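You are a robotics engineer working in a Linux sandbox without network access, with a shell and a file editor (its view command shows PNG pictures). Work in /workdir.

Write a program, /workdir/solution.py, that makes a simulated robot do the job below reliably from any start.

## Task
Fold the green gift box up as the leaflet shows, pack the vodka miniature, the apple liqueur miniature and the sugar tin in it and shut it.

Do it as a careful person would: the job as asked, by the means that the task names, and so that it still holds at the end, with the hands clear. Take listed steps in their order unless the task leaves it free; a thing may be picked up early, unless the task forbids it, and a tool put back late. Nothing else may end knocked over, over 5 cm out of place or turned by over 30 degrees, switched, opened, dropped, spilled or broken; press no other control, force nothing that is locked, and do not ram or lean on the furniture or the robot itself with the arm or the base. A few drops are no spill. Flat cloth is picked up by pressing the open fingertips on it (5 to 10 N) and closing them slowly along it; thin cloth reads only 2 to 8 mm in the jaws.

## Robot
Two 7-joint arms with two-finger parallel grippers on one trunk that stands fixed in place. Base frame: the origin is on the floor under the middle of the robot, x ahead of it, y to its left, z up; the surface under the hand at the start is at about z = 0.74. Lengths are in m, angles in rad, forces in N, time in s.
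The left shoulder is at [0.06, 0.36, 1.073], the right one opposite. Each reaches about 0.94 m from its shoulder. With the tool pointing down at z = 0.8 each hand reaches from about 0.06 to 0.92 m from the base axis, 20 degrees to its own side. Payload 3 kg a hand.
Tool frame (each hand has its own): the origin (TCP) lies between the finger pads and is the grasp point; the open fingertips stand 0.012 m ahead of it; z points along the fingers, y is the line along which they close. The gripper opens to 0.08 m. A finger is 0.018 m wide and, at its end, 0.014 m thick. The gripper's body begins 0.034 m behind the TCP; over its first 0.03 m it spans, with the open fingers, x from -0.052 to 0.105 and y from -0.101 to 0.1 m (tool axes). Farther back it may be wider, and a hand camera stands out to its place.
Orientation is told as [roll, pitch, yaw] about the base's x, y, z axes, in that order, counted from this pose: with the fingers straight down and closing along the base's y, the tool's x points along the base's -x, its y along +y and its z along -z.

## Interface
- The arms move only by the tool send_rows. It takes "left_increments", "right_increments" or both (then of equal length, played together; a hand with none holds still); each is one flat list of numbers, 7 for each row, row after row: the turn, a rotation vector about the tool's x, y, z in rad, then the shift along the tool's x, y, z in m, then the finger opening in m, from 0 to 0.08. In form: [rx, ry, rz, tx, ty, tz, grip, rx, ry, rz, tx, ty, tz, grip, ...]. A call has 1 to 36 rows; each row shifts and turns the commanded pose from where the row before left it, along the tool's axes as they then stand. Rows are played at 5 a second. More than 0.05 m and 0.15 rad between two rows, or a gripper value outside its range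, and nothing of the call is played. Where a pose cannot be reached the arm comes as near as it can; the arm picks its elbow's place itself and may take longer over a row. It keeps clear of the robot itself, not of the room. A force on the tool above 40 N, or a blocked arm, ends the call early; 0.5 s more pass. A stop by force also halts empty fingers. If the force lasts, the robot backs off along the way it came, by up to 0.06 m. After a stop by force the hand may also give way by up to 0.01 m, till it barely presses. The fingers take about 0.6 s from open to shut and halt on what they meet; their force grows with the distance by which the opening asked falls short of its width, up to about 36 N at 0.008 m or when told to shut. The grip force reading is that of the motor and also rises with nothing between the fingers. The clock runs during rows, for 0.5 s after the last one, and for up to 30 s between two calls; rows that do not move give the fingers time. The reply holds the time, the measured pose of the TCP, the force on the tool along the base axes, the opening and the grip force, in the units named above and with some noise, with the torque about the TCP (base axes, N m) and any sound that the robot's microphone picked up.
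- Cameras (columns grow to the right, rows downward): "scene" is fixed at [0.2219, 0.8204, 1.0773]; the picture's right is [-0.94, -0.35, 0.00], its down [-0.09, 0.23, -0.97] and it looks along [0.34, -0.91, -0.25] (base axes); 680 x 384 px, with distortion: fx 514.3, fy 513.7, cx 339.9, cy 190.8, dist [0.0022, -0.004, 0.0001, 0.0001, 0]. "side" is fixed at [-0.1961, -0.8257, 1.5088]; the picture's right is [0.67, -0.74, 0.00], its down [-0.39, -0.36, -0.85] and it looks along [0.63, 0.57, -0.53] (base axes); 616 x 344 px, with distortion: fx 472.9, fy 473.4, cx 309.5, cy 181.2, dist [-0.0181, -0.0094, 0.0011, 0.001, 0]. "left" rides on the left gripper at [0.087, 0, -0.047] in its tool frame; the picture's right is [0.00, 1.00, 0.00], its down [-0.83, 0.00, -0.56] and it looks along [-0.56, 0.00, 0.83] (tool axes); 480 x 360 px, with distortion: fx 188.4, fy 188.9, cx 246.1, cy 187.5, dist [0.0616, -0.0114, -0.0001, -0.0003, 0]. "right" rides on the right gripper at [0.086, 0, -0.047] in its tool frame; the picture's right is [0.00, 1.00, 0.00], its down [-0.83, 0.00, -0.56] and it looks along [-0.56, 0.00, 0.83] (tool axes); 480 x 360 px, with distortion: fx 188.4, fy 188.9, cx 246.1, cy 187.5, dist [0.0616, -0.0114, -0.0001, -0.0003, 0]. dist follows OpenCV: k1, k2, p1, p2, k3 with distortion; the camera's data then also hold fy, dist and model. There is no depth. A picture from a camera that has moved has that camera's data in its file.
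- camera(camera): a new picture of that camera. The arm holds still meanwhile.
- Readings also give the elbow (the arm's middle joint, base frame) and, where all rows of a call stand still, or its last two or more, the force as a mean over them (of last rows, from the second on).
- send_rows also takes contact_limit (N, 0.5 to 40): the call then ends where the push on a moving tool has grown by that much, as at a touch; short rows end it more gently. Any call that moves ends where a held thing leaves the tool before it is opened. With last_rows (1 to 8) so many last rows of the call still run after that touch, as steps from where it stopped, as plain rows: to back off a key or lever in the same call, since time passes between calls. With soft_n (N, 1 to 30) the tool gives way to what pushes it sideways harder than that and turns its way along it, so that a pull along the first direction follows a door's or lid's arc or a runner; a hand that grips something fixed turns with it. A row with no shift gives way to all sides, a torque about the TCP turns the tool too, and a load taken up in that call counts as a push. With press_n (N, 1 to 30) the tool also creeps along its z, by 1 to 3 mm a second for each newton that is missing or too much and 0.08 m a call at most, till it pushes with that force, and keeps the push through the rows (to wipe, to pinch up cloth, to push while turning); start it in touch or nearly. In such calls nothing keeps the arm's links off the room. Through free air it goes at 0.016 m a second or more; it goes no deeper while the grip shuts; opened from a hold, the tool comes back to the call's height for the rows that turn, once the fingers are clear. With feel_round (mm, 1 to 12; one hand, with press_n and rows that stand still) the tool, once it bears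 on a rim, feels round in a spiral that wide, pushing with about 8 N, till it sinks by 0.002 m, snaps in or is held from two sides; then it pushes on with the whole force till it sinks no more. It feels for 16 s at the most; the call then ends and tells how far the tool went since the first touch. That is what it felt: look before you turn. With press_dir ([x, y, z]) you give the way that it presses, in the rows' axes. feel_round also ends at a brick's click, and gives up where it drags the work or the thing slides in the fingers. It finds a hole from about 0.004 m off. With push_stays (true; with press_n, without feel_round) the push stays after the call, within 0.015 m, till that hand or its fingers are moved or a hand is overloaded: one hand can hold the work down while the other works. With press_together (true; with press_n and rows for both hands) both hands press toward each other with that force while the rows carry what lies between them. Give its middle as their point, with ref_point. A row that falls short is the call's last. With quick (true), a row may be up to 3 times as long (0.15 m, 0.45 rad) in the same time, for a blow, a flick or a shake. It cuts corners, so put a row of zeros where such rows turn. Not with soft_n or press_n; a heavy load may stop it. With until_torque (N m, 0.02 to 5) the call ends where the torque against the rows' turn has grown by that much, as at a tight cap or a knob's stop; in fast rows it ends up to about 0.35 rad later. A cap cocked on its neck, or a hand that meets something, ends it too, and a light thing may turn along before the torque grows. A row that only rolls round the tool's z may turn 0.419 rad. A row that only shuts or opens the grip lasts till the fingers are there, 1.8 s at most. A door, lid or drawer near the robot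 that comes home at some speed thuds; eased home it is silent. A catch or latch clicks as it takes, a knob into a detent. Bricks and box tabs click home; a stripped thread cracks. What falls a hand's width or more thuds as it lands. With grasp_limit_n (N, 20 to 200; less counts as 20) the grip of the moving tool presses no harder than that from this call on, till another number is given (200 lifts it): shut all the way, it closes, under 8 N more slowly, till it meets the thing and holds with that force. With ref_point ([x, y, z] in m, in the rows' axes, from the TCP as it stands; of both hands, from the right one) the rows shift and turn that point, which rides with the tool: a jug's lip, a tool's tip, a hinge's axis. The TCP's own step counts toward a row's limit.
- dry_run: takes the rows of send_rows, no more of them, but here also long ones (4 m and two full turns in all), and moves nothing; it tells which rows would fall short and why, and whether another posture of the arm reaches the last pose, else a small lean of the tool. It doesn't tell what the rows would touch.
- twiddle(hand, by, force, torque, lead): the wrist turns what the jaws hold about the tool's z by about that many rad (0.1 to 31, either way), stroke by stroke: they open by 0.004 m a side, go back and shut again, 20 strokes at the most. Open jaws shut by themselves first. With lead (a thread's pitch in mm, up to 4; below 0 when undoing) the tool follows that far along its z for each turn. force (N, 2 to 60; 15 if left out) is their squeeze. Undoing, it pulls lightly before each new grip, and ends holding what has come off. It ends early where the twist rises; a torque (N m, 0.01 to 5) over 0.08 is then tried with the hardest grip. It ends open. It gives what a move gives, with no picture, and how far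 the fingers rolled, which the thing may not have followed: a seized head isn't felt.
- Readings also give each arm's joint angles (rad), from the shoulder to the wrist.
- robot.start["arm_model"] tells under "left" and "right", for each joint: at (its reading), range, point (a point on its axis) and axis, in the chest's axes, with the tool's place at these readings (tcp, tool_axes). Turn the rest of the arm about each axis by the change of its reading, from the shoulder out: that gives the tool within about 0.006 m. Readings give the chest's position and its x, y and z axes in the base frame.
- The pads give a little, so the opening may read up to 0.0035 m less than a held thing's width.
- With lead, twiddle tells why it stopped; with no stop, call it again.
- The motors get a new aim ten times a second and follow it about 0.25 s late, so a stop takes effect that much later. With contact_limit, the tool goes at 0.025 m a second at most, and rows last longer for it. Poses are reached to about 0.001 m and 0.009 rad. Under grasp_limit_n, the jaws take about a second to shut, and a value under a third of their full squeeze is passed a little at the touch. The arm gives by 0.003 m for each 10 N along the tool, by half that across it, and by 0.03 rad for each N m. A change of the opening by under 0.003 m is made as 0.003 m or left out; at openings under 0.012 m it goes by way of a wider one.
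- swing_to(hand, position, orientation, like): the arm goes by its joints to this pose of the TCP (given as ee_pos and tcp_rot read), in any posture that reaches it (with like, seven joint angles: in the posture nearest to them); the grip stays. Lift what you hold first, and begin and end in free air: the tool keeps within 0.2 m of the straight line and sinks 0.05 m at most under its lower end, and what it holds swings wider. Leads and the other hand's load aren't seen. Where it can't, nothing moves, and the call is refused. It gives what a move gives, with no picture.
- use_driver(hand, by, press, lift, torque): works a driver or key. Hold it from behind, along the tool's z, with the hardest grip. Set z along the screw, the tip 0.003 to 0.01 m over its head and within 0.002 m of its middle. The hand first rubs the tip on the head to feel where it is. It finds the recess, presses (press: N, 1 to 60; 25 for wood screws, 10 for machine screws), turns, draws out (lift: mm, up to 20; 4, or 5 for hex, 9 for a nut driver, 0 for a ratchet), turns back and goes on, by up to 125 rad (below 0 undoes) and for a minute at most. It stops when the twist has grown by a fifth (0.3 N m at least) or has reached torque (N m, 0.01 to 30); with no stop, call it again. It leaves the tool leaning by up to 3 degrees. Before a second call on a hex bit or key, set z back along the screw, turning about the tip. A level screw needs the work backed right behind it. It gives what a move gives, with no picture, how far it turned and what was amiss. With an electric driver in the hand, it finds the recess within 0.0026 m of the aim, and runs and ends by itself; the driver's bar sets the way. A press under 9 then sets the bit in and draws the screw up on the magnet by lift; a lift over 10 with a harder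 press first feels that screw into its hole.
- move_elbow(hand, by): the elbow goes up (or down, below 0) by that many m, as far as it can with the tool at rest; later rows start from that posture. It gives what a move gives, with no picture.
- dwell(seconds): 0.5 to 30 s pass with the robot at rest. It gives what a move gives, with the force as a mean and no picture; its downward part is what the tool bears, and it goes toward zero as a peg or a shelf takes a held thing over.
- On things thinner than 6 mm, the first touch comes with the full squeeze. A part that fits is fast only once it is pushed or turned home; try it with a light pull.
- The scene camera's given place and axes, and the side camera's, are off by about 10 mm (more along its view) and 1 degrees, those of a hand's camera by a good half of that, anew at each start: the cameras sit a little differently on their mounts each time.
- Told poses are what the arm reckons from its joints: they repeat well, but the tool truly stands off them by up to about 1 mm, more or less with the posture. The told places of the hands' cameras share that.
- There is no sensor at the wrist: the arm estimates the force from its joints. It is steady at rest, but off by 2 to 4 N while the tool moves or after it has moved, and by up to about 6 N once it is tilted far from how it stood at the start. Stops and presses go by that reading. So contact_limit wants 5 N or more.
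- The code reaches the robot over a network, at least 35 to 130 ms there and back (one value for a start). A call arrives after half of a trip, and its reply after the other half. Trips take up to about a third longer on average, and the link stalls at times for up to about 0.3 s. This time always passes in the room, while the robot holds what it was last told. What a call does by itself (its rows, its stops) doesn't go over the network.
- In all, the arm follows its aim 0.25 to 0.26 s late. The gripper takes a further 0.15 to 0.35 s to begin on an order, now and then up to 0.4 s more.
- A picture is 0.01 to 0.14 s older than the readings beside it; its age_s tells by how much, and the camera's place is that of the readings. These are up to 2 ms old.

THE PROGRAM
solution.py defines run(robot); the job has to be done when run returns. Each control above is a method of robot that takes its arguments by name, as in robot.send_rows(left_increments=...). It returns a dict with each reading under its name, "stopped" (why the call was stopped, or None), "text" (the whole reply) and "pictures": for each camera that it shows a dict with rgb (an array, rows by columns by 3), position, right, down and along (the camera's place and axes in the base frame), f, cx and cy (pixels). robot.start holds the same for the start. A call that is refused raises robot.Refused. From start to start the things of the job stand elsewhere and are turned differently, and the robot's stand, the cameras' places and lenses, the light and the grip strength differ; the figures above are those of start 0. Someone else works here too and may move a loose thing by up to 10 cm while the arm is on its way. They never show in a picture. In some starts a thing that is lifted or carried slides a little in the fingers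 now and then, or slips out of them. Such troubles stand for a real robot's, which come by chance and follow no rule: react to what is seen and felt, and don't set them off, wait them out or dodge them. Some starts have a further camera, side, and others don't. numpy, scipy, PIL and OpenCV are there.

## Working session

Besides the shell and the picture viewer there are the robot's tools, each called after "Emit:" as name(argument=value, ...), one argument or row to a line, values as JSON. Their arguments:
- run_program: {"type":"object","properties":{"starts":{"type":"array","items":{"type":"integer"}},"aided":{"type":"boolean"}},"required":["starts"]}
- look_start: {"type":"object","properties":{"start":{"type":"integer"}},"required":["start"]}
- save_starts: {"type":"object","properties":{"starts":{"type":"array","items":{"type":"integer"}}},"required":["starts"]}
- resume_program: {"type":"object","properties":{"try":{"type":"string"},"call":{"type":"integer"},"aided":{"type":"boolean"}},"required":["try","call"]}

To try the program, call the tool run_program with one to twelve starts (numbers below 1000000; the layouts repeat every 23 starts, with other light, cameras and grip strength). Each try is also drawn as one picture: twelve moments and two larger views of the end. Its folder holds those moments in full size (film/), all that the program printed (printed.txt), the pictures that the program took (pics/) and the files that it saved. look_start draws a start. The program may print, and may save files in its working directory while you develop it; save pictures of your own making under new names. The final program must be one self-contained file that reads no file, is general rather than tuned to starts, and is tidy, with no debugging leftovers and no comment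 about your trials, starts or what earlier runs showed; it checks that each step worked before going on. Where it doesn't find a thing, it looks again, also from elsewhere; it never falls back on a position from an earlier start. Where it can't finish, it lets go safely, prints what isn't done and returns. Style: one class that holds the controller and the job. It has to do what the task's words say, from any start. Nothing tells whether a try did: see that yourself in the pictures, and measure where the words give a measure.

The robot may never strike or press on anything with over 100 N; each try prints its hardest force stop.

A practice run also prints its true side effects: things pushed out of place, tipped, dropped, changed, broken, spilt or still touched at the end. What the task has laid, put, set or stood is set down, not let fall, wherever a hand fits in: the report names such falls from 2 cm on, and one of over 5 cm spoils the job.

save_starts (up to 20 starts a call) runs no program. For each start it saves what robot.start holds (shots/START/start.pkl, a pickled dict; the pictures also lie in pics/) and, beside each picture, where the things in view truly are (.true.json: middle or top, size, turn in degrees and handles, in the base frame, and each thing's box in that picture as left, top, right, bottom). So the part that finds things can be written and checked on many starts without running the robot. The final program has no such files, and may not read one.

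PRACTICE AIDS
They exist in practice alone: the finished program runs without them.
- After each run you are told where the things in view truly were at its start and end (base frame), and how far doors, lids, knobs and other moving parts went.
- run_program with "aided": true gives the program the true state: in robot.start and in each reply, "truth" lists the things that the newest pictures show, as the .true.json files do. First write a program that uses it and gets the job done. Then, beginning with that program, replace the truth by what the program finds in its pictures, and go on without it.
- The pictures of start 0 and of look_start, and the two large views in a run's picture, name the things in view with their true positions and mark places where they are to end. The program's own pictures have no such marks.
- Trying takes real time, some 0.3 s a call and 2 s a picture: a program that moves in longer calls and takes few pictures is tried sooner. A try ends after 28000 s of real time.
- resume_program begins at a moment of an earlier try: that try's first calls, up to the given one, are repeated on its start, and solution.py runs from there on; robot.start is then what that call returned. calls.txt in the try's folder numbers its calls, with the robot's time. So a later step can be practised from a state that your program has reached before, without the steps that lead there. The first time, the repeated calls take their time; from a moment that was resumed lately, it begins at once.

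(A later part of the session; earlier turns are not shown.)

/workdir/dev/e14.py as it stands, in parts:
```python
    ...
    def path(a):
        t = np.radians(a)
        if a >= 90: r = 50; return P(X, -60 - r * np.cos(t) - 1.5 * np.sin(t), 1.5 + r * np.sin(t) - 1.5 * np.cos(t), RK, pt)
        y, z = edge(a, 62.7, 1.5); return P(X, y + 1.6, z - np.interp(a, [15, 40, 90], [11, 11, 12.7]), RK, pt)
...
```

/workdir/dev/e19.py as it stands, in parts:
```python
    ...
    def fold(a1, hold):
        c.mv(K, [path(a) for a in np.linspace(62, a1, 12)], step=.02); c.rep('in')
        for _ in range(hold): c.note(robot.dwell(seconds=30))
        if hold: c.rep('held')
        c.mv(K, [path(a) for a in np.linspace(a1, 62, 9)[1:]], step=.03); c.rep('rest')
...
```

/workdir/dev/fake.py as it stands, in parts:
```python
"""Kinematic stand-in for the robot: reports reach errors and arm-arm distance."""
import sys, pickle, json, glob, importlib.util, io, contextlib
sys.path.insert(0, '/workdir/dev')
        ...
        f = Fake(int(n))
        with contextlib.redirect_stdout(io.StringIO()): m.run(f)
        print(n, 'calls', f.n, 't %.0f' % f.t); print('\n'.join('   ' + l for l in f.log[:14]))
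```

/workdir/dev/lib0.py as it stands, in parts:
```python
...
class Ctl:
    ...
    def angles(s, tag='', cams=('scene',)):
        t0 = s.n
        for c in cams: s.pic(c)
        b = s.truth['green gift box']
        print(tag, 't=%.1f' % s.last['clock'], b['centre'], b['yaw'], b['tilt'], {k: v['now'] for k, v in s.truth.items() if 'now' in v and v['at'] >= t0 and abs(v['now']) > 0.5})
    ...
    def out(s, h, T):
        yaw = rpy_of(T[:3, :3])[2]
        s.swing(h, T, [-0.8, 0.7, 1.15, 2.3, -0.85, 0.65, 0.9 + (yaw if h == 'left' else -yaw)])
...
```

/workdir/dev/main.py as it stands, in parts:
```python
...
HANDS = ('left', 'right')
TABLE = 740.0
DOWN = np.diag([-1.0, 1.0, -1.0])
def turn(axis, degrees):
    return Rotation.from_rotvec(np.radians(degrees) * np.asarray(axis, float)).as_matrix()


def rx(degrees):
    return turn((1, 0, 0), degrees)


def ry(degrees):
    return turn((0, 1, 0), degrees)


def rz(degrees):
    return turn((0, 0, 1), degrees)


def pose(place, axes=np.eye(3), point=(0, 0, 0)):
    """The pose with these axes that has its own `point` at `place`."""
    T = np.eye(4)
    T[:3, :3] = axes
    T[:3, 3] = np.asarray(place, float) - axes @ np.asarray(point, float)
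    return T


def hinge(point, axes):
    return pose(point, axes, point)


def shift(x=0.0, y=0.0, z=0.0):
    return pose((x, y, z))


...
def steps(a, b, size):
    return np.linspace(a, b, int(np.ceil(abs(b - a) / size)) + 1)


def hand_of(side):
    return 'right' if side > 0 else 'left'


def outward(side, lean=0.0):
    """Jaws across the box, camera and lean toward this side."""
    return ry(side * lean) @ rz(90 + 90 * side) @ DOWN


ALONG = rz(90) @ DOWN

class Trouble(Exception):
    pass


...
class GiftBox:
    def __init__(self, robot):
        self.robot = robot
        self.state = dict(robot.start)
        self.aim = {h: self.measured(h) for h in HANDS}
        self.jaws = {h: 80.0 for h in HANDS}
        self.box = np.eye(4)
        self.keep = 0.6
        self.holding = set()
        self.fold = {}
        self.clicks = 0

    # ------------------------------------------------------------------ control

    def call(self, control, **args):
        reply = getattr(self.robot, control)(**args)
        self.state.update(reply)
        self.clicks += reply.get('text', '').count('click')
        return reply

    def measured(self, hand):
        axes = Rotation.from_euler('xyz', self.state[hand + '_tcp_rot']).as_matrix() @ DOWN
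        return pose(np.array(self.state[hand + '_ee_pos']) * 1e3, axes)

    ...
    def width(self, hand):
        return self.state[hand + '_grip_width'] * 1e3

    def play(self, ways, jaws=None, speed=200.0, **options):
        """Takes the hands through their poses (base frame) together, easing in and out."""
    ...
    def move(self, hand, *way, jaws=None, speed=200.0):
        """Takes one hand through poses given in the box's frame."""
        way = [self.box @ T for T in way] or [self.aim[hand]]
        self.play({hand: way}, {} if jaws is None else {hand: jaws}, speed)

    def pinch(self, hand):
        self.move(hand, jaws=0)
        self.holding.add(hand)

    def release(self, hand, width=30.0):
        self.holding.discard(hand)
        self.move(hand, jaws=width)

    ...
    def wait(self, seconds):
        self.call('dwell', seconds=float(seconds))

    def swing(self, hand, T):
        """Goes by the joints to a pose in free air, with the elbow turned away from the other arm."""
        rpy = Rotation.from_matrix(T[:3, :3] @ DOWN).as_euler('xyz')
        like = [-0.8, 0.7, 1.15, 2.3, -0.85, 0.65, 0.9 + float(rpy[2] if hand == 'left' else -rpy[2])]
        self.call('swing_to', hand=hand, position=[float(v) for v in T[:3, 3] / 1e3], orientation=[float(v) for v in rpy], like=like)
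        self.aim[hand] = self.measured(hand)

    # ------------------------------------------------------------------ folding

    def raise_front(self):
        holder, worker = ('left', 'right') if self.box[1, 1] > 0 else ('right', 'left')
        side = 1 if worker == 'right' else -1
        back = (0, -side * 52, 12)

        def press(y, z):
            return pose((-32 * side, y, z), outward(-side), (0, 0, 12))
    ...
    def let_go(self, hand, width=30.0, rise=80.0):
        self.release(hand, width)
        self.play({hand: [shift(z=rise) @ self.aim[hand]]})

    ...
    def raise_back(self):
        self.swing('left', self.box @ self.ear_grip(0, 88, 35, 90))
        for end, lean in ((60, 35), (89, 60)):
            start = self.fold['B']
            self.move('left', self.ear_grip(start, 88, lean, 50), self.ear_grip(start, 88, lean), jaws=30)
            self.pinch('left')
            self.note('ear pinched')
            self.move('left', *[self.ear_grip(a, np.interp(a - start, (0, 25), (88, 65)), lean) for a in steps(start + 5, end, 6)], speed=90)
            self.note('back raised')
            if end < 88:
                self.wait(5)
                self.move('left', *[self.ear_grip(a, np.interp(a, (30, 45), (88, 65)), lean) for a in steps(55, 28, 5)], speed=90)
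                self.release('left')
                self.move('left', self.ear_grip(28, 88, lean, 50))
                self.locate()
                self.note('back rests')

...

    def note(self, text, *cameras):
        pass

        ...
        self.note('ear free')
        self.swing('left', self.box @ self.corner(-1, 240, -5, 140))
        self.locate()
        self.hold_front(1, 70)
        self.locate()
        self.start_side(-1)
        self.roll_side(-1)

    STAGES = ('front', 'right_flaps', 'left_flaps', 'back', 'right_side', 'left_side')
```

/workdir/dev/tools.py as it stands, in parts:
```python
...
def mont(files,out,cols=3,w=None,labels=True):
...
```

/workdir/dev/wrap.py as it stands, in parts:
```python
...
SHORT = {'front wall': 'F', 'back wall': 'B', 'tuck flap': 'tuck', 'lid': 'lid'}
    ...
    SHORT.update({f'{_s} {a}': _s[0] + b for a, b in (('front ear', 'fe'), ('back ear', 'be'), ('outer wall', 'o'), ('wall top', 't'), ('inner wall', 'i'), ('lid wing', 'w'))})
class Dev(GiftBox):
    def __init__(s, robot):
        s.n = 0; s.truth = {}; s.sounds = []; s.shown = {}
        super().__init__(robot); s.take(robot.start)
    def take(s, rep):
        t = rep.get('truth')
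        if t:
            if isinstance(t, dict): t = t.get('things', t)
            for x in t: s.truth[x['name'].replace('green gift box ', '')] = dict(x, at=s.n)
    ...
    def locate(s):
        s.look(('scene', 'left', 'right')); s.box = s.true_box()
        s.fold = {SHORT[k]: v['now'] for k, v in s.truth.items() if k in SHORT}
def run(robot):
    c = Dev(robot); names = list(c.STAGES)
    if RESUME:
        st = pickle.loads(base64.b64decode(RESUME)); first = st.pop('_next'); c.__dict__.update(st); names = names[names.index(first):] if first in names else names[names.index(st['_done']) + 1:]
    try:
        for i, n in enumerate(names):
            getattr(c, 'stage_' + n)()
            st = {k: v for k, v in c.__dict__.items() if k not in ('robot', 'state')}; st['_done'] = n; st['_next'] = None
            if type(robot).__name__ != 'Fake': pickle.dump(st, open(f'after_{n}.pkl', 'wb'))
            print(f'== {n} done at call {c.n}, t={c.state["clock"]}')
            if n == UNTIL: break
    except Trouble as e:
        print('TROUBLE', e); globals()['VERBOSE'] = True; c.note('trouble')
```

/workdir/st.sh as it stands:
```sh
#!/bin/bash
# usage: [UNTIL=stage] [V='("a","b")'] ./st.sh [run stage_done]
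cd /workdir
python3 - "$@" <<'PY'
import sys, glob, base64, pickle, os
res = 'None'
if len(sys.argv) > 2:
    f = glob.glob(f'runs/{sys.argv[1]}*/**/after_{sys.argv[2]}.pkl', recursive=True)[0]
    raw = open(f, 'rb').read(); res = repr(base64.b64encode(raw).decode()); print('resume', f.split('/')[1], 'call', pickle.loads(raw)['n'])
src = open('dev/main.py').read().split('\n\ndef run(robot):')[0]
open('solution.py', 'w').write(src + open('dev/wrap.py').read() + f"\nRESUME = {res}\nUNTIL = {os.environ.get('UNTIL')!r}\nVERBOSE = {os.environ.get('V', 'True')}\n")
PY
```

```bash
cd /workdir
python3 - <<'E'
s=open('dev/main.py').read()
s=s.replace('''class Trouble(Exception):''','''def rectangle(x0, x1, y0, y1):
    return [(x0, y0), (x1, y0), (x1, y1), (x0, y1)]


def cut_blank():
    """Each panel of the flat blank: its parent, a point on its crease, the crease's axis and its outline."""
    tuck = [(90, 243.9), (90, 282), (84, 295), (72, 300)]
    ear = [(100, 65), (157.5, 66), (157.5, 107), (132, 121), (100, 122.5)]
    wing = [(92, 126.5), (100, 127), (112, 133.3), (125.3, 146), (146.5, 178), (146.5, 222), (92, 240)]
    panels = {'base': (None, (0, 0), (1, 0), rectangle(-103.4, 103.4, -61.6, 61.6)),
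              'front': ('base', (0, -61.6), (-1, 0), rectangle(-100, 100, -124.3, -61.6)),
              'back': ('base', (0, 61.6), (1, 0), rectangle(-100, 100, 61.6, 124.6)),
              'lid': ('back', (0, 124.6), (1, 0), rectangle(-92, 92, 124.6, 243.9)),
              'tuck': ('lid', (0, 243.9), (1, 0), tuck + [(-x, y) for x, y in tuck[::-1]])}
    for side in (1, -1):
        name = hand_of(side) + ' '
        for part, parent, crease, outline in (
                ('back ear', 'back', 100, ear), ('front ear', 'front', 100, [(x, -y) for x, y in ear[::-1]]),
                ('wall', 'base', 103.4, rectangle(103.4, 166.3, -63.5, 63.5)), ('top', name + 'wall', 166.3, rectangle(166.3, 173.1, -60, 60)),
                ('inner', name + 'top', 173.1, [(173.1, -59.5), (234, -55.5), (234, 55.5), (173.1, 59.5)]), ('wing', 'lid', 92, wing)):
            panels[name + part] = (parent, (side * crease, 0), (0, -side), [(side * x, y) for x, y in outline[::side]])
    return panels


PANELS = cut_blank()


def panel_pose(name, folds):
    """Where a panel's flat coordinates lie in the box's frame, with the creases at these angles."""
    parent, point, axis, _ = PANELS[name]
    return panel_pose(parent, folds) @ hinge((*point, 1.5), turn((*axis, 0), folds.get(name, 0))) if parent else np.eye(4)


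def against(place, axes):
    """Shut fingers with these axes that touch a panel's outer face at this place on it."""
    normal = -place[:3, 2]
    return pose(place[:3, 3] + normal * (np.abs(normal @ axes[:, :2]) @ (9, 14)), axes, (0, 0, 12))


class Trouble(Exception):''',1)
s=s.replace("self.fold['B']","self.fold['back']")
s=s.replace('''    def note(self, text, *cameras):''','''    # ------------------------------------------------------------------ packing

    def park(self, hand):
        self.swing(hand, pose((400, 330 if hand == 'left' else -330, TABLE + 260), DOWN))

    def pack(self, name, slot):
        thing = self.things[name]
        hand = 'left' if (np.linalg.inv(self.box) @ thing)[0, 3] < 0 else 'right'
        if slot:
            grips = [pose((0, -3, 18), rz(a) @ DOWN) for a in (90, -90)]
        else:
            grips = [pose((0, 0, 23), rz(a) @ DOWN) for a in range(0, 360, 15)]
        grip = min(grips, key=lambda G: (thing @ G)[0, 0])
        self.swing(hand, shift(z=250) @ thing @ grip)
        self.play({hand: [shift(z=60) @ thing @ grip, thing @ grip]}, {hand: 72})
        self.pinch(hand)
        self.note('picked')
        self.play({hand: [shift(z=260) @ thing @ grip]})
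        if slot:
            y = 3 - (ALONG @ np.linalg.inv(grip)[:3, 3])[1]
            down = pose((50 * slot, y, 4), ry(-12 * slot) @ ALONG, (0, 21 * slot, 18))
            down[0, 3] += 21 * slot
        else:
            down = pose((0, 0, 36.5), ALONG)
        self.move(hand, shift(y=-20, z=250) @ down, shift(y=-8, z=90) @ down, shift(z=60) @ down, down)
        self.note('lowered')
        self.release(hand, self.width(hand) + 9)
        self.move(hand, down @ shift(z=-60), shift(y=-20, z=250) @ down)
        self.note('packed')
        self.park(hand)

    # ------------------------------------------------------------------ shutting

    def tuck_grip(self, side, angle=0.0, out=0.0):
        return panel_pose('tuck', {'back': 88, 'tuck': angle}) @ pose((side * 30, 286 + out, 1.5), rx(-90) @ outward(side))

    def hold_tuck(self, side):
        hand = hand_of(side)
        self.swing(hand, self.box @ self.tuck_grip(side, out=70))
        self.move(hand, self.tuck_grip(side), jaws=50)
        self.pinch(hand)

    def fold_wing(self, side):
        hand, wing = hand_of(side), hand_of(side) + ' wing'
        axes = rz(-side * 15) @ ry(side * 60) @ ALONG

        def at(angle):
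            return against(panel_pose(wing, {'back': 88, wing: angle}) @ shift(side * 128, 192), axes)

        self.swing(hand, self.box @ shift(x=side * 70, z=60) @ at(-25))
        self.move(hand, shift(x=side * 45) @ at(-25), at(-25), jaws=0)
        self.move(hand, *[at(a) for a in steps(-15, 93 / self.keep, 12)], speed=90)
        self.wait(7)
        self.note('wing held')
        self.move(hand, *[at(a) for a in steps(140, 65, 18)], shift(x=side * 90, z=40) @ at(65))
        self.note('wing')

    def hold_wall(self, side):
        hand = hand_of(side)
        down = pose((side * 105, 0, 66), outward(side, 38), (-3, 0, 12))
        self.swing(hand, self.box @ shift(x=side * 70, z=80) @ down)
        self.move(hand, shift(x=side * 10, z=15) @ down, shift(z=4) @ down, jaws=70)
        self.move(hand, shift(z=-5) @ down, speed=15)
        self.note('wall held')

    def bend_tuck(self, side):
        hand = hand_of(side)
        self.move(hand, *[self.tuck_grip(side, a) for a in steps(8, 100, 8)], speed=120)
        self.wait(7)
        self.note('tuck held')
        self.move(hand, *[self.tuck_grip(side, a) for a in steps(92, 58, 8)])
        self.release(hand, 40)
        self.move(hand, self.tuck_grip(side, 58, 50), shift(z=60) @ self.tuck_grip(side, 30, 50))
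        self.note('tuck')

    def shut_lid(self, side):
        hand = hand_of(side)

        def on_tuck(lid, tuck):
            place = panel_pose('tuck', {'back': 88, 'lid': lid, 'tuck': tuck}) @ (side * 20, 274, 0, 1)
            return pose(place[:3], rx(np.clip(lid + tuck / 2 - 92, -25, 28)) @ outward(side), (0, side * 20, 12))

        def on_lid(lid, tilt, width):
            place = panel_pose('lid', {'back': 88, 'lid': lid}) @ (side * 20, 212, 0, 1)
            return pose(place[:3], rx(tilt) @ outward(side), (0, -side * width / 2, 12))

        self.move(hand, shift(z=60) @ on_tuck(0, 50), on_tuck(0, 50), jaws=40)
        for way in (((6, 62), (12, 72), (17, 85), (22, 98)), ((28, 108), (35, 112), (42, 112), (50, 112)), ((57, 112), (64, 112), (71, 112))):
            self.move(hand, *[on_tuck(*a) for a in way], speed=70)
            self.note(f'lid {way[-1]}')
        self.move(hand, *[on_lid(71, 28 - 4 * i, 40 + 5 * i) for i in range(1, 5)], jaws=[45, 50, 55, 60], speed=50)
        self.note('lid open')
        for a, b in ((75, 86), (88, 92), (93, 94.5)):
            self.move(hand, *[on_lid(c, 12, 60) for c in steps(a, b, 4)], speed=30)
            self.note(f'lid {b}')
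        self.play({hand: [shift(z=120) @ self.aim[hand]]})
        self.note('lid free')

    def note(self, text, *cameras):''')
s=s.replace("""    STAGES = ('front', 'right_flaps', 'left_flaps', 'back', 'right_side', 'left_side')""","""    def stage_pack(self):
        self.let_go('right')
        self.park('left')
        self.park('right')
        for name, slot in (('vodka miniature', -1), ('apple liqueur miniature', 1), ('sugar tin', 0)):
            self.locate()
            self.pack(name, slot)

    def stage_wings(self):
        self.locate()
        self.hold_tuck(-1)
        self.fold_wing(1)
        self.let_go('left', 40, 70)
        self.park('left')
        self.park('right')
        self.locate()
        self.hold_tuck(1)
        self.fold_wing(-1)

    def stage_tuck(self):
        self.hold_wall(-1)
        self.bend_tuck(1)

    def stage_lid(self):
        self.locate()
        self.shut_lid(1)
        self.play({'left': [shift(z=80) @ self.aim['left']]})
        self.park('left')
        self.wait(3)
        self.note('end')

    STAGES = ('front', 'right_flaps', 'left_flaps', 'back', 'right_side', 'left_side', 'pack', 'wings', 'tuck', 'lid')""")
open('dev/main.py','w').write(s)
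w=open('dev/wrap.py').read()
w=w.replace("""        s.fold = {SHORT[k]: v['now'] for k, v in s.truth.items() if k in SHORT}""","""        s.fold = {mine(k): v['now'] for k, v in s.truth.items() if k in SHORT}
        s.things = {k: pose([*np.array(v['centre'][:2]) * 1e3, TABLE], rz(v['yaw'])) for k, v in s.truth.items() if k in ('vodka miniature', 'apple liqueur miniature', 'sugar tin')}""")
w=w.replace("class Dev(GiftBox):","""def mine(k):
    for a, b in (('front wall', 'front'), ('back wall', 'back'), ('tuck flap', 'tuck'), ('outer wall', 'wall'), ('wall top', 'top'), ('inner wall', 'inner'), ('lid wing', 'wing')): k = k.replace(a, b)
    return k
class Dev(GiftBox):""")
open('dev/wrap.py','w').write(w)
f=open('dev/fake.py').read()
f=f.replace("s.log[:14]","[l for l in s.log if int((re.findall(r'call (\\d+)', l) or [9999])[0]) >= int(os.environ.get('FROM', 0))][:20]".replace('s.log','f.log')).replace("f.log[:14]","[l for l in f.log if int((re.findall(r'call (\\d+)', l) or [9999])[0]) >= int(os.environ.get('FROM', 0))][:20]").replace("import sys,","import re, os, sys,")
f=f.replace("""        with contextlib.redirect_stdout(io.StringIO()): m.run(f)""","""        out = io.StringIO()
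        with contextlib.redirect_stdout(out): m.run(f)
        print(' '.join(f'{a}:{b}' for a, b in re.findall(r'== (\\w+) done at call (\\d+)', out.getvalue())))""")
open('dev/fake.py','w').write(f)
E
V='False' ./st.sh; sed -i 's/^VERBOSE = False/VERBOSE = ("zz",)/' solution.py; FROM=150 python3 dev/fake.py 22
```

```text
front:18 right_flaps:46 left_flaps:63 back:87 right_side:111 left_side:151 pack:188 wings:214 tuck:222 lid:237
22 calls 237 t 376
   call 150: reach err 0 near (10.6, 'body', 'bbox') low (56.6, 'left', 'body')
   call 151: reach err 0 near (10.6, 'body', 'bbox') low (63.7, 'left', 'body')
   call 153: reach err 0 near (10.6, 'body', 'bbox') low (92.7, 'right', 'body')
   call 163: reach err 0 near (7.3, 'body', 'body') low (38.2, 'right', 'body')
   call 165: reach err 0 near (7.5, 'body', 'body') low (42.6, 'right', 'body')
```

```bash
cd /workdir && python3 - <<'E'
s=open('dev/main.py').read()
s=s.replace("down = pose((50 * slot, y, 4),","down = pose((29.5 * slot, y, 4),").replace("            down[0, 3] += 21 * slot\n","")
s=s.replace("(400, 330 if hand == 'left' else -330, TABLE + 260)","(420, 420 if hand == 'left' else -420, TABLE + 280)")
open('dev/main.py','w').write(s)
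E
./st.sh 049 left_side
```

```text
resume 049_start22 call 208
```

Emit:
resume_program(
  try="049_start22",
  call=208,
  aided=true,
)

```text
start 22: the program ran to its end; ended at 416 s after 75 calls; force stops 0; side effects: gift box flap is still touched; picture: runs/050_start22/film.png
truly, at the start (base frame, m): green gift box middle [0.477, 0.067, 0.741], turned -93.0 degrees; vodka miniature middle [0.439, -0.247, 0.75], turned -108.0 degrees; green gift box inside top [0.481, 0.067, 0.743], turned -93.0 degrees; apple liqueur miniature middle [0.673, -0.192, 0.75], turned 126.0 degrees; sugar tin middle [0.775, 0.191, 0.749], turned -144.0 degrees; green gift box left lid wing middle [0.669, 0.171, 0.741], turned to 0.0 degrees (shut 90.0, open 0.0); green gift box left back ear middle [0.576, 0.189, 0.741], turned to 0.0 degrees (shut 90.0, open 0.0); green gift box lid middle [0.661, 0.056, 0.741], turned to -0.0 degrees (shut 90.0, open 0.0); green gift box back wall middle [0.57, 0.061, 0.741], turned to -0.0 degrees (shut 90.0, open 0.0); green gift box right inner wall middle [0.465, -0.137, 0.741], turned to 0.0 degrees (shut 90.0, open 0.0); green gift box left outer wall middle [0.485, 0.202, 0.741], turned to 0.0 degrees (shut 90.0, open 0.0); green gift box left wall top middle [0.487, 0.236, 0.741], turned to 0.0 degrees (shut 90.0, open 0.0); green gift box right back ear middle [0.561, -0.066, 0.741], turned to 0.0 degrees (shut 90.0, open 0.0); green gift box left inner wall middle [0.489, 0.271, 0.741], turned to 0.0 degrees (shut 90.0, open 0.0); green gift box right wall top middle [0.467, -0.103, 0.741], turned to 0.0 degrees (shut 90.0, open 0.0); green gift box tuck flap middle [0.749, 0.051, 0.741], turned to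 -0.0 degrees (shut 90.0, open 0.0)
truly, at the end (base frame, m): green gift box middle [0.536, 0.047, 0.741], turned -114.0 degrees; vodka miniature middle [0.535, 0.063, 0.753], turned -113.0 degrees; green gift box inside top [0.54, 0.045, 0.743], turned -114.0 degrees; apple liqueur miniature middle [0.519, 0.0, 0.753], turned 66.0 degrees; sugar tin middle [0.538, 0.045, 0.772], turned -175.0 degrees; green gift box tuck flap middle [0.597, 0.019, 0.952], turned to -0.3 degrees (shut 90.0, open 0.0); green gift box right lid wing middle [0.547, -0.085, 0.865], turned to -0.3 degrees (shut 90.0, open 0.0); green gift box lid middle [0.594, 0.021, 0.864], turned to -1.2 degrees (shut 90.0, open 0.0); green gift box left lid wing middle [0.642, 0.126, 0.865], turned to 0.1 degrees (shut 90.0, open 0.0); green gift box right wall top middle [0.495, -0.045, 0.805], turned to 80.8 degrees (shut 90.0, open 0.0); green gift box right back ear middle [0.526, -0.059, 0.772], turned to 89.5 degrees (shut 90.0, open 0.0); green gift box right outer wall middle [0.494, -0.048, 0.773], turned to 89.6 degrees (shut 90.0, open 0.0); green gift box right inner wall middle [0.497, -0.041, 0.775], turned to 98.5 degrees (shut 90.0, open 0.0); green gift box left wall top middle [0.577, 0.138, 0.805], turned to 80.1 degrees (shut 90.0, open 0.0); green gift box back wall middle [0.592, 0.021, 0.773], turned to 89.5 degrees (shut 90.0, open 0.0); green gift box left back ear middle [0.609, 0.124, 0.772], turned to 89.6 degrees (shut 90.0, open 0.0)
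truly, parts that move: green gift box left lid wing turns from 90 (shut) to 0 (open) degrees: 0 at the start, 0 to 0.1 on the way, 0.1 at the end; green gift box left back ear turns from 90 (shut) to 0 (open) degrees: 0 at the start, 0 to 90 on the way, 89.6 at the end; green gift box lid turns from 90 (shut) to 0 (open) degrees: -0 at the start, -2.2 to 0.3 on the way, -1.2 at the end; green gift box back wall turns from 90 (shut) to 0 (open) degrees: -0 at the start, -0 to 89.5 on the way, 89.5 at the end; green gift box right inner wall turns from 90 (shut) to 0 (open) degrees: 0 at the start, 0 to 98.5 on the way, 98.5 at the end; green gift box left outer wall turns from 90 (shut) to 0 (open) degrees: 0 at the start, 0 to 90.4 on the way, 89.6 at the end; green gift box left wall top turns from 90 (shut) to 0 (open) degrees: 0 at the start, -0.2 to 99.6 on the way, 80.1 at the end; green gift box right back ear turns from 90 (shut) to 0 (open) degrees: 0 at the start, 0 to 89.5 on the way, 89.5 at the end
#221 picked: box[0 0 1] B=89.2 | l w=39.9 F=[1 0 0] r w=41.8 F=[-1 -1  0]
#226 lowered: box[0 0 1]  | l w=39.9 F=[0 1 0] r w=41.8 F=[ 0  0 -1]
#231 packed: box[0 0 1]  | l w=39.9 F=[ 1  1 -1] r w=50.5 F=[-1  1 -3]
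#241 picked: box[0 0 1]  | l w=39.9 F=[ 1  1 -2] r w=41.8 F=[ 0 -3  1]
#246 lowered: box[0 0 1]  | l w=39.9 F=[ 1  0 -1] r w=41.8 F=[ 0 -2 -1]
#251 packed: box[-1  1  1]  | l w=39.9 F=[ 1  0 -1] r w=50.5 F=[0 0 0]
#261 picked: box[0 0 1]  | l w=45.2 F=[1 1 0] r w=50.5 F=[-1 -2  2]
#266 lowered: box[0 0 1]  | l w=45.2 F=[ 0 -3 17] r w=50.5 F=[ 0 -2  3]
#271 packed: box[0 0 1]  | l w=54.0 F=[ 0  1 -3] r w=50.5 F=[ 0 -1  2]
== pack done at call 272, t=404.0
TROUBLE a pose was out of reach
#283 trouble: box[0 2 1] lid=-1.2 | l w=3.0 F=[ 1  0 -1] r w=0.0 F=[ 1  0 -2]
```

View /workdir/runs/050_start22/film.png

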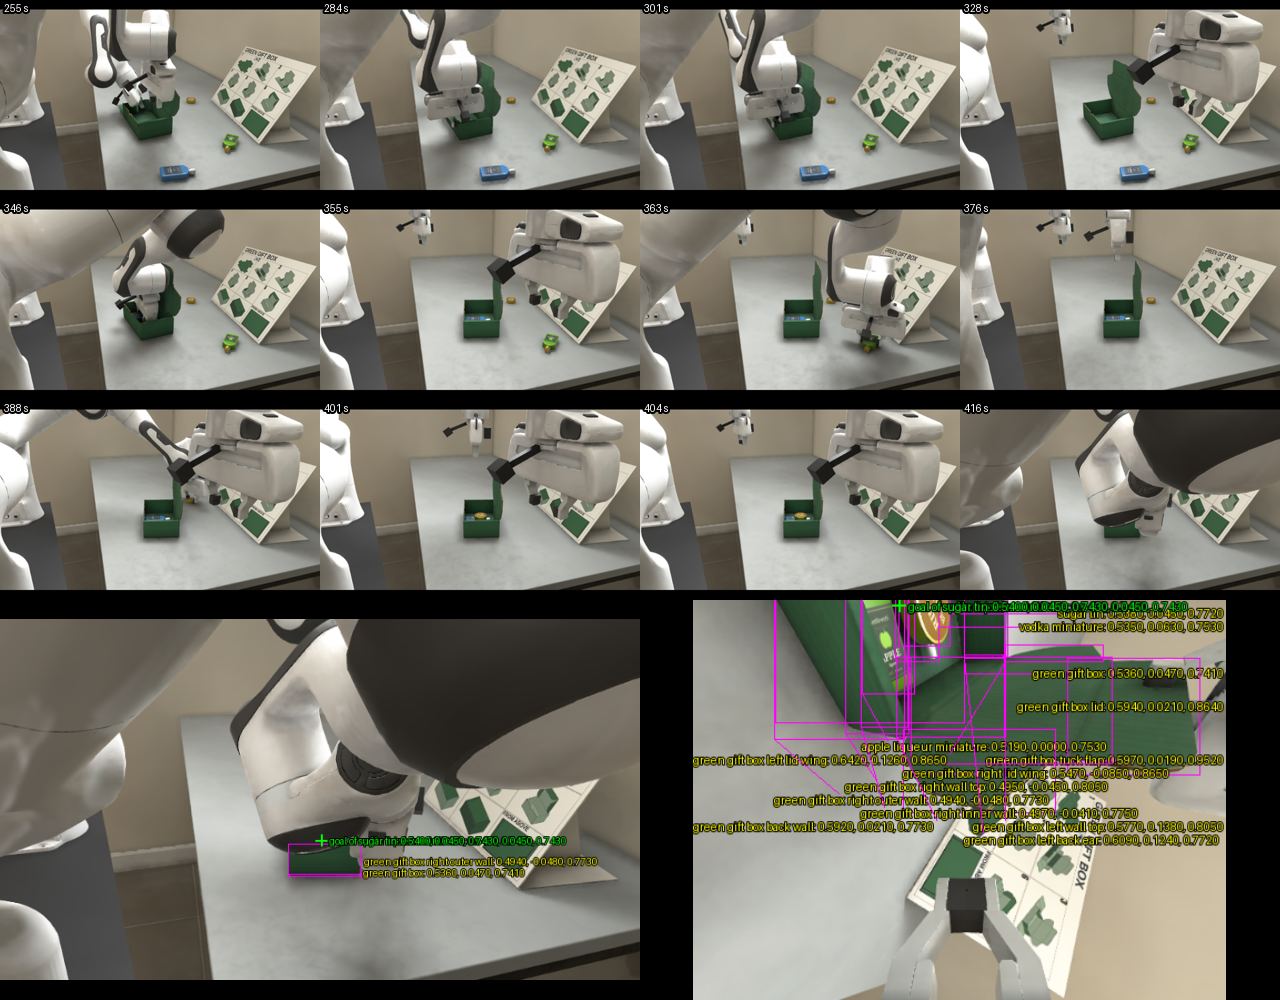

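```bash
cd /workdir && sed -n 222,240p runs/050_start22/calls.txt | tr '\n' ';'; ls runs/050_start22/pics/*.png | xargs -n1 basename | tr '\n' ' '; python3 - <<'E'
import glob,sys
sys.path.insert(0,'/workdir/dev')
from tools import mont
s=sorted(glob.glob('/workdir/runs/050*/pics/*scene.png')); r=sorted(glob.glob('/workdir/runs/050*/pics/*right.png'))
mont(s[2:5]+r[2:5],'/workdir/v/m.png',3,560)
E
```

```text
222 341.1 s send_rows;223 346.4 s send_rows;224 346.5 s camera;225 346.6 s camera;226 346.6 s camera;227 347.8 s send_rows;228 351.2 s send_rows;229 351.3 s camera;230 351.3 s camera;231 351.4 s camera;232 354.9 s swing_to;233 354.9 s camera;234 355.0 s camera;235 355.1 s camera;236 357.4 s swing_to;237 360.7 s send_rows;238 362.6 s send_rows;239 362.6 s camera;240 362.7 s camera;245_right.png 250_scene.png 251_left.png 252_right.png 256_scene.png 257_left.png 258_right.png 261_scene.png 262_left.png 263_right.png 266_scene.png 267_left.png 268_right.png 270_scene.png 271_left.png 272_right.png 276_scene.png 277_left.png 278_right.png 281_scene.png 282_left.png 283_right.png 286_scene.png 287_left.png 288_right.png 290_scene.png 291_left.png 292_right.png 296_scene.png 297_left.png 298_right.png 301_scene.png 302_left.png 303_right.png 306_scene.png 307_left.png 308_right.png 310_scene.png 311_left.png 312_right.png 318_scene.png 319_left.png 320_right.png 
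```

View /workdir/v/m.png

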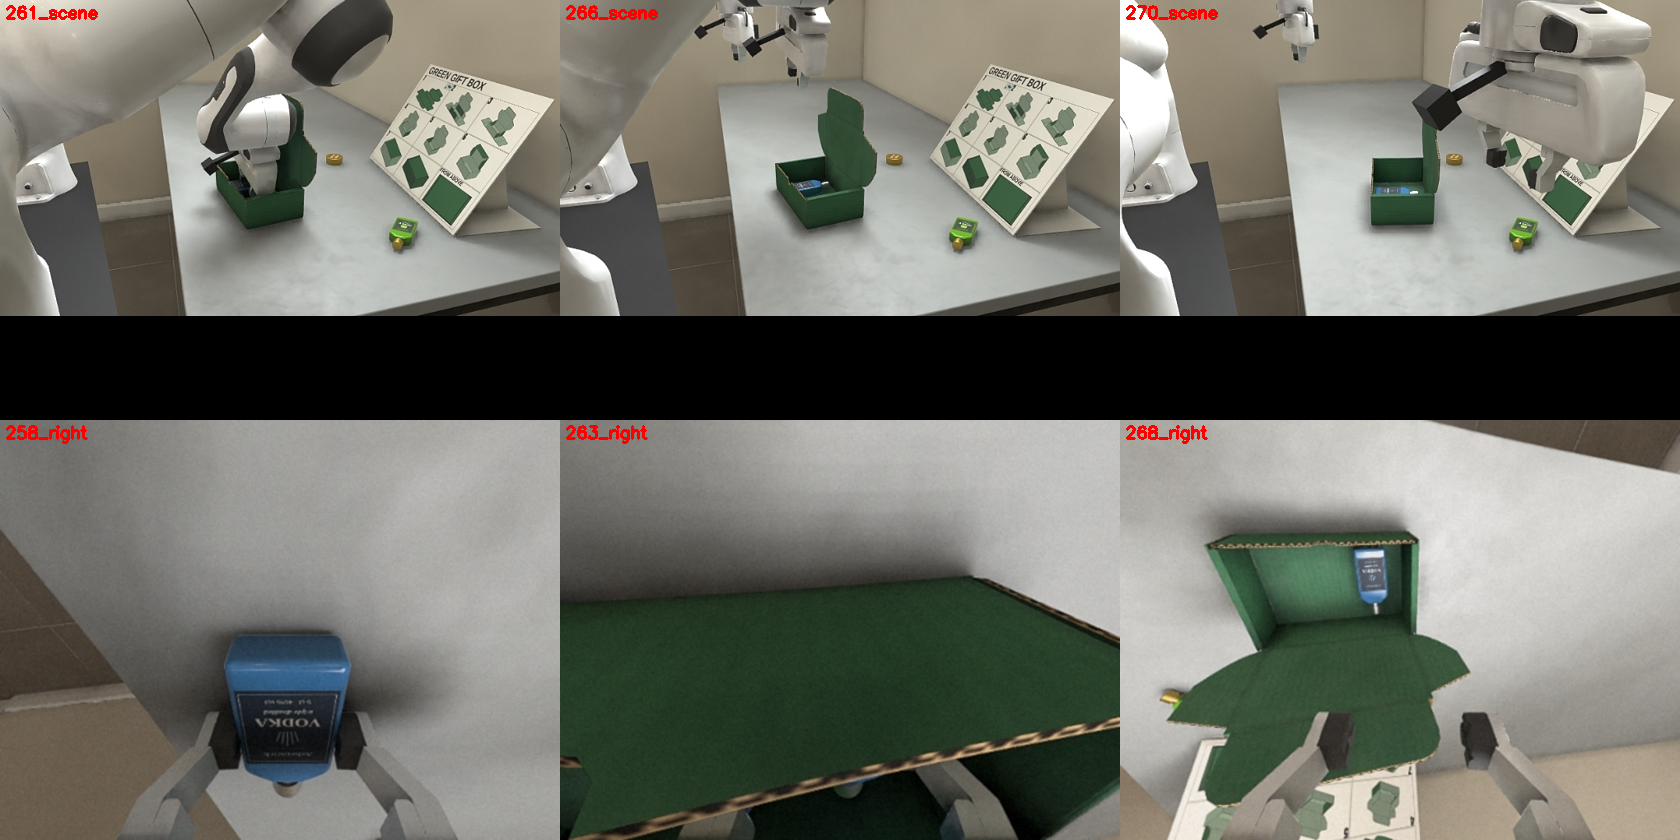

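```bash
cd /workdir
python3 - <<'E'
s=open('dev/main.py').read()
old=s[s.index("    def swing(self, hand, T):"):s.index("    # ------------------------------------------------------------------ folding")]
new='''    def swing(self, hand, T):
        """Goes over everything to a pose in free air, and turns the elbow away from the other arm on the way."""
        def raised(P):
            return shift(z=max(TABLE + self.headroom - P[2, 3], 0)) @ P

        if self.aim[hand][2, 3] < TABLE + self.headroom - 5:
            self.play({hand: [raised(self.aim[hand])]})
        rpy = Rotation.from_matrix(T[:3, :3] @ DOWN).as_euler('xyz')
        like = [-0.8, 0.7, 1.15, 2.3, -0.85, 0.65, 0.9 + float(rpy[2] if hand == 'left' else -rpy[2])]
        self.call('swing_to', hand=hand, position=[float(v) for v in raised(T)[:3, 3] / 1e3], orientation=[float(v) for v in rpy], like=like)
        self.aim[hand] = self.measured(hand)
        if self.aim[hand][2, 3] > T[2, 3] + 5:
            self.play({hand: [T]})

'''
s=s.replace(old,new)
s=s.replace("        self.clicks = 0\n\n","        self.clicks = 0\n        self.headroom = 170.0\n\n",1)
s=s.replace("(420, 420 if hand == 'left' else -420, TABLE + 280)","(420, 420 if hand == 'left' else -420, TABLE + 340)")
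s=s.replace("""    def stage_pack(self):
""","""    def stage_pack(self):
        self.headroom = 340
""")
open('dev/main.py','w').write(s)
w=open('dev/wrap.py').read()
w=w.replace("print('TROUBLE', e);","print('TROUBLE', e, c.state['text'][:300].split('clock')[0], *[np.round(c.state[h + '_joint angles'], 2).tolist() for h in HANDS]);")
open('dev/wrap.py','w').write(w)
E
grep -n "headroom" dev/main.py | head; V='("wing","wall","tuck","lid","end")' ./st.sh 049 left_side
```

```text
130:        self.headroom = 170.0
207:            return shift(z=max(TABLE + self.headroom - P[2, 3], 0)) @ P
209:        if self.aim[hand][2, 3] < TABLE + self.headroom - 5:
549:        self.headroom = 340
resume 049_start22 call 208
```

Emit:
resume_program(
  try="049_start22",
  call=208,
  aided=true,
)

```text
start 22: the program ran to its end; ended at 583 s after 151 calls; force stops 0; side effects: none; picture: runs/051_start22/film.png
truly, at the start (base frame, m): green gift box middle [0.477, 0.067, 0.741], turned -93.0 degrees; vodka miniature middle [0.439, -0.247, 0.75], turned -108.0 degrees; green gift box inside top [0.481, 0.067, 0.743], turned -93.0 degrees; apple liqueur miniature middle [0.673, -0.192, 0.75], turned 126.0 degrees; sugar tin middle [0.775, 0.191, 0.749], turned -144.0 degrees; green gift box left lid wing middle [0.669, 0.171, 0.741], turned to 0.0 degrees (shut 90.0, open 0.0); green gift box left back ear middle [0.576, 0.189, 0.741], turned to 0.0 degrees (shut 90.0, open 0.0); green gift box lid middle [0.661, 0.056, 0.741], turned to -0.0 degrees (shut 90.0, open 0.0); green gift box back wall middle [0.57, 0.061, 0.741], turned to -0.0 degrees (shut 90.0, open 0.0); green gift box right inner wall middle [0.465, -0.137, 0.741], turned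 to 0.0 degrees (shut 90.0, open 0.0); green gift box left outer wall middle [0.485, 0.202, 0.741], turned to 0.0 degrees (shut 90.0, open 0.0); green gift box left wall top middle [0.487, 0.236, 0.741], turned to 0.0 degrees (shut 90.0, open 0.0); green gift box right back ear middle [0.561, -0.066, 0.741], turned to 0.0 degrees (shut 90.0, open 0.0); green gift box left inner wall middle [0.489, 0.271, 0.741], turned to 0.0 degrees (shut 90.0, open 0.0); green gift box right wall top middle [0.467, -0.103, 0.741], turned to 0.0 degrees (shut 90.0, open 0.0); green gift box tuck flap middle [0.749, 0.051, 0.741], turned to -0.0 degrees (shut 90.0, open 0.0)
truly, at the end (base frame, m): green gift box middle [0.493, 0.063, 0.741], turned -91.0 degrees; apple liqueur miniature middle [0.491, 0.013, 0.753], turned 88.0 degrees; sugar tin middle [0.491, 0.061, 0.752], turned -152.0 degrees; green gift box lid middle [0.493, 0.063, 0.802], turned to 91.0 degrees (shut 90.0, open 0.0); green gift box right wall top middle [0.491, -0.037, 0.805], turned to 81.0 degrees (shut 90.0, open 0.0); green gift box front wall middle [0.431, 0.064, 0.773], turned to 89.2 degrees (shut 90.0, open 0.0); green gift box tuck flap middle [0.434, 0.064, 0.772], turned to 88.6 degrees (shut 90.0, open 0.0); green gift box right lid wing middle [0.491, -0.028, 0.779], turned to 91.8 degrees (shut 90.0, open 0.0); green gift box right front ear middle [0.456, -0.036, 0.772], turned to 89.5 degrees (shut 90.0, open 0.0); green gift box left wall top middle [0.495, 0.163, 0.805], turned to 80.2 degrees (shut 90.0, open 0.0); green gift box right inner wall middle [0.491, -0.033, 0.775], turned to 98.2 degrees (shut 90.0, open 0.0); green gift box right outer wall middle [0.491, -0.04, 0.773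], turned to 89.6 degrees (shut 90.0, open 0.0); green gift box back wall middle [0.554, 0.062, 0.773], turned to 91.2 degrees (shut 90.0, open 0.0); green gift box left lid wing middle [0.495, 0.155, 0.779], turned to 91.2 degrees (shut 90.0, open 0.0); green gift box left inner wall middle [0.495, 0.16, 0.775], turned to 99.1 degrees (shut 90.0, open 0.0); green gift box left outer wall middle [0.495, 0.167, 0.773], turned to 89.6 degrees (shut 90.0, open 0.0)
truly, parts that move: green gift box left lid wing turns from 90 (shut) to 0 (open) degrees: 0 at the start, 0 to 154.2 on the way, 91.2 at the end; green gift box left back ear turns from 90 (shut) to 0 (open) degrees: 0 at the start, 0 to 89.8 on the way, 89.7 at the end; green gift box lid turns from 90 (shut) to 0 (open) degrees: -0 at the start, -3.9 to 91 on the way, 91 at the end; green gift box back wall turns from 90 (shut) to 0 (open) degrees: -0 at the start, -0 to 91.2 on the way, 91.2 at the end; green gift box right inner wall turns from 90 (shut) to 0 (open) degrees: 0 at the start, 0 to 98.5 on the way, 98.2 at the end; green gift box left outer wall turns from 90 (shut) to 0 (open) degrees: 0 at the start, 0 to 90.3 on the way, 89.6 at the end; green gift box left wall top turns from 90 (shut) to 0 (open) degrees: 0 at the start, 0 to 80.2 on the way, 80.2 at the end; green gift box right back ear turns from 90 (shut) to 0 (open) degrees: 0 at the start, 0 to 89.5 on the way, 89.5 at the end
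== pack done at call 253, t=421.8
#268 wing held: box[-3 -5  3] B=89.0 tuck=2.8 lid=-3.5 rw=155.3 | l w=3.0 F=[-2 -1  0] r w=0.0 F=[ 1 -1 -3]
#272 wing: box[0 0 2] tuck=0.7 lid=-1.7 rw=91.9 | l w=3.0 F=[ 0 -1  0] r w=0.0 F=[ 0  1 -3]
#293 wing held: box[ 2 -4  2] tuck=2.6 lid=-3.7 lw=154.2 | l w=0.0 F=[-2 -2 -1] r w=3.0 F=[ 3 -2  1]
#297 wing: box[0 1 2] tuck=0.1 lid=-1.3 lw=91.3 | l w=0.0 F=[ 2  0 -1] r w=3.0 F=[ 1 -2  1]
== wings done at call 297, t=507.5
#305 wall held: box[0 3 1]  | l w=69.9 F=[ 0 -2 11] r w=3.0 F=[ 0 -1  0]
#310 tuck held: box[ 2 11  2] B=90.0 tuck=94.3 lid=2.7 lo=90.3 | l w=70.7 F=[-1  1  6] r w=3.0 F=[ 3 -1 11]
#316 tuck: box[ 2 11  1] tuck=54.4 lid=1.6 | l w=70.7 F=[-1  0  6] r w=40.3 F=[-1  0  1]
== tuck done at call 316, t=543.1
#324 lid (22, 98): box[0 0 1] B=91.2 tuck=97.2 lid=19.3 | l w=70.3 F=[-1  0  6] r w=41.0 F=[ 0 -3  2]
#328 lid (50, 112): box[1 0 1] tuck=114.1 lid=42.9 | l w=70.7 F=[0 1 5] r w=40.7 F=[ 0 -2  3]
#332 lid (71, 112): box[2 2 1] tuck=110.7 lid=66.7 lo=89.6 | l w=70.7 F=[0 1 5] r w=41.0 F=[ 2 -5  4]
#336 lid open: box[ 2 -2  1] F=88.9 tuck=103.3 lid=65.9 | l w=70.3 F=[0 0 4] r w=60.0 F=[-1  1  2]
#340 lid 86: box[ 2 -2  1] tuck=96.5 lid=82.1 | l w=70.3 F=[0 0 4] r w=60.0 F=[0 0 2]
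#344 lid 92: box[ 2 -2  1] tuck=90.8 lid=88.8 | l w=70.3 F=[0 0 4] r w=59.7 F=[ 0 -1  2]
#348 lid 94.5: box[ 2 -2  1] tuck=88.6 lid=91.0 | l w=70.3 F=[0 0 3] r w=59.7 F=[0 0 2]
#352 lid free: box[ 2 -2  1]  | l w=70.3 F=[0 0 4] r w=59.7 F=[-1  1  0]
#359 end: box[ 2 -2  1]  | l w=70.3 F=[ 0  0 -1] r w=59.7 F=[-1  1 -1]
== lid done at call 359, t=582.6
```

View /workdir/runs/051_start22/film.png

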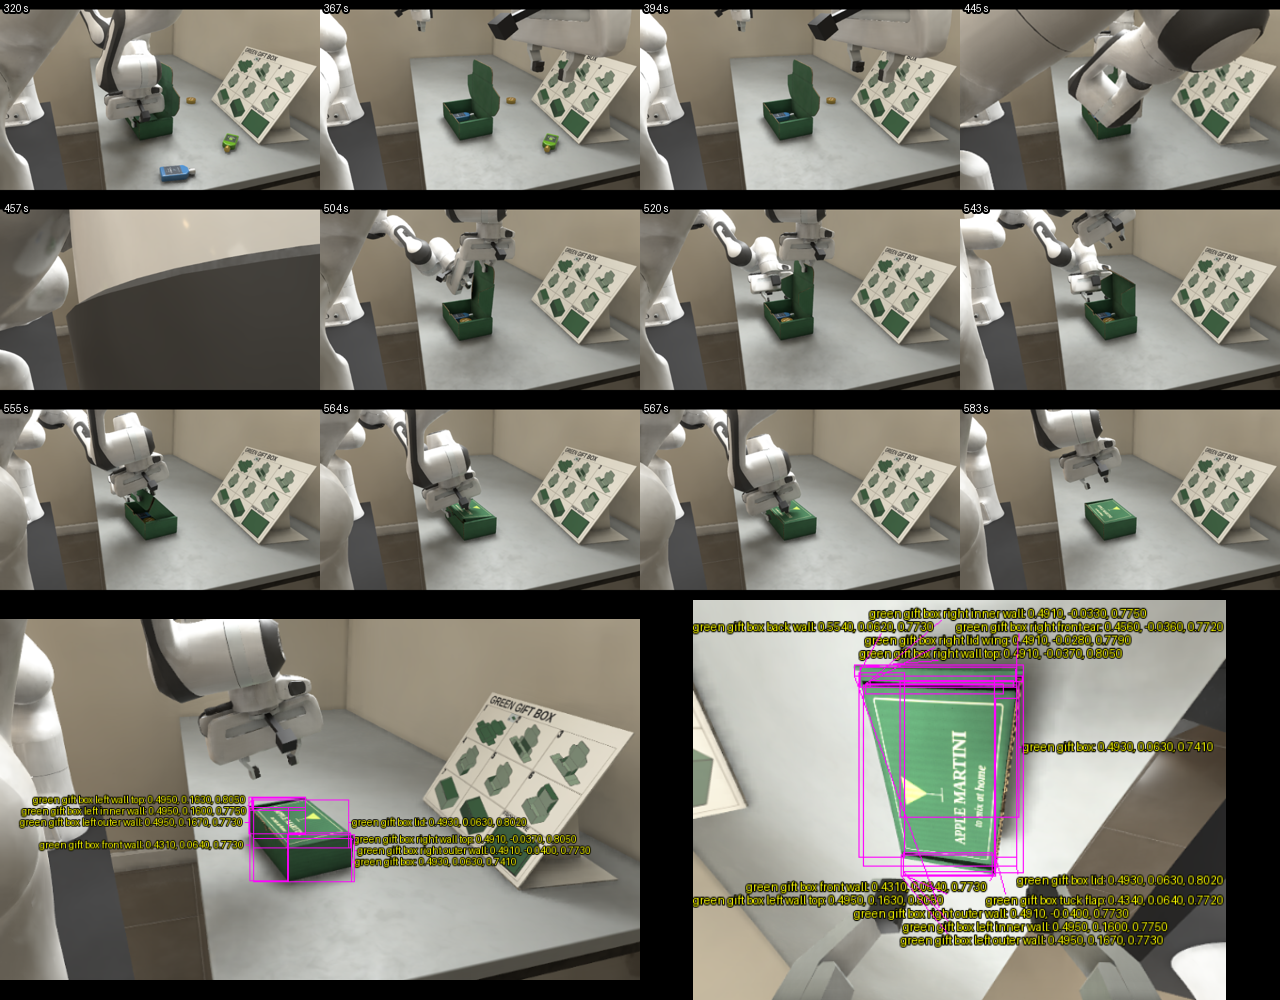

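```bash
cd /workdir && cp dev/main.py dev/main_v2.py
```

```text
(no output)
```

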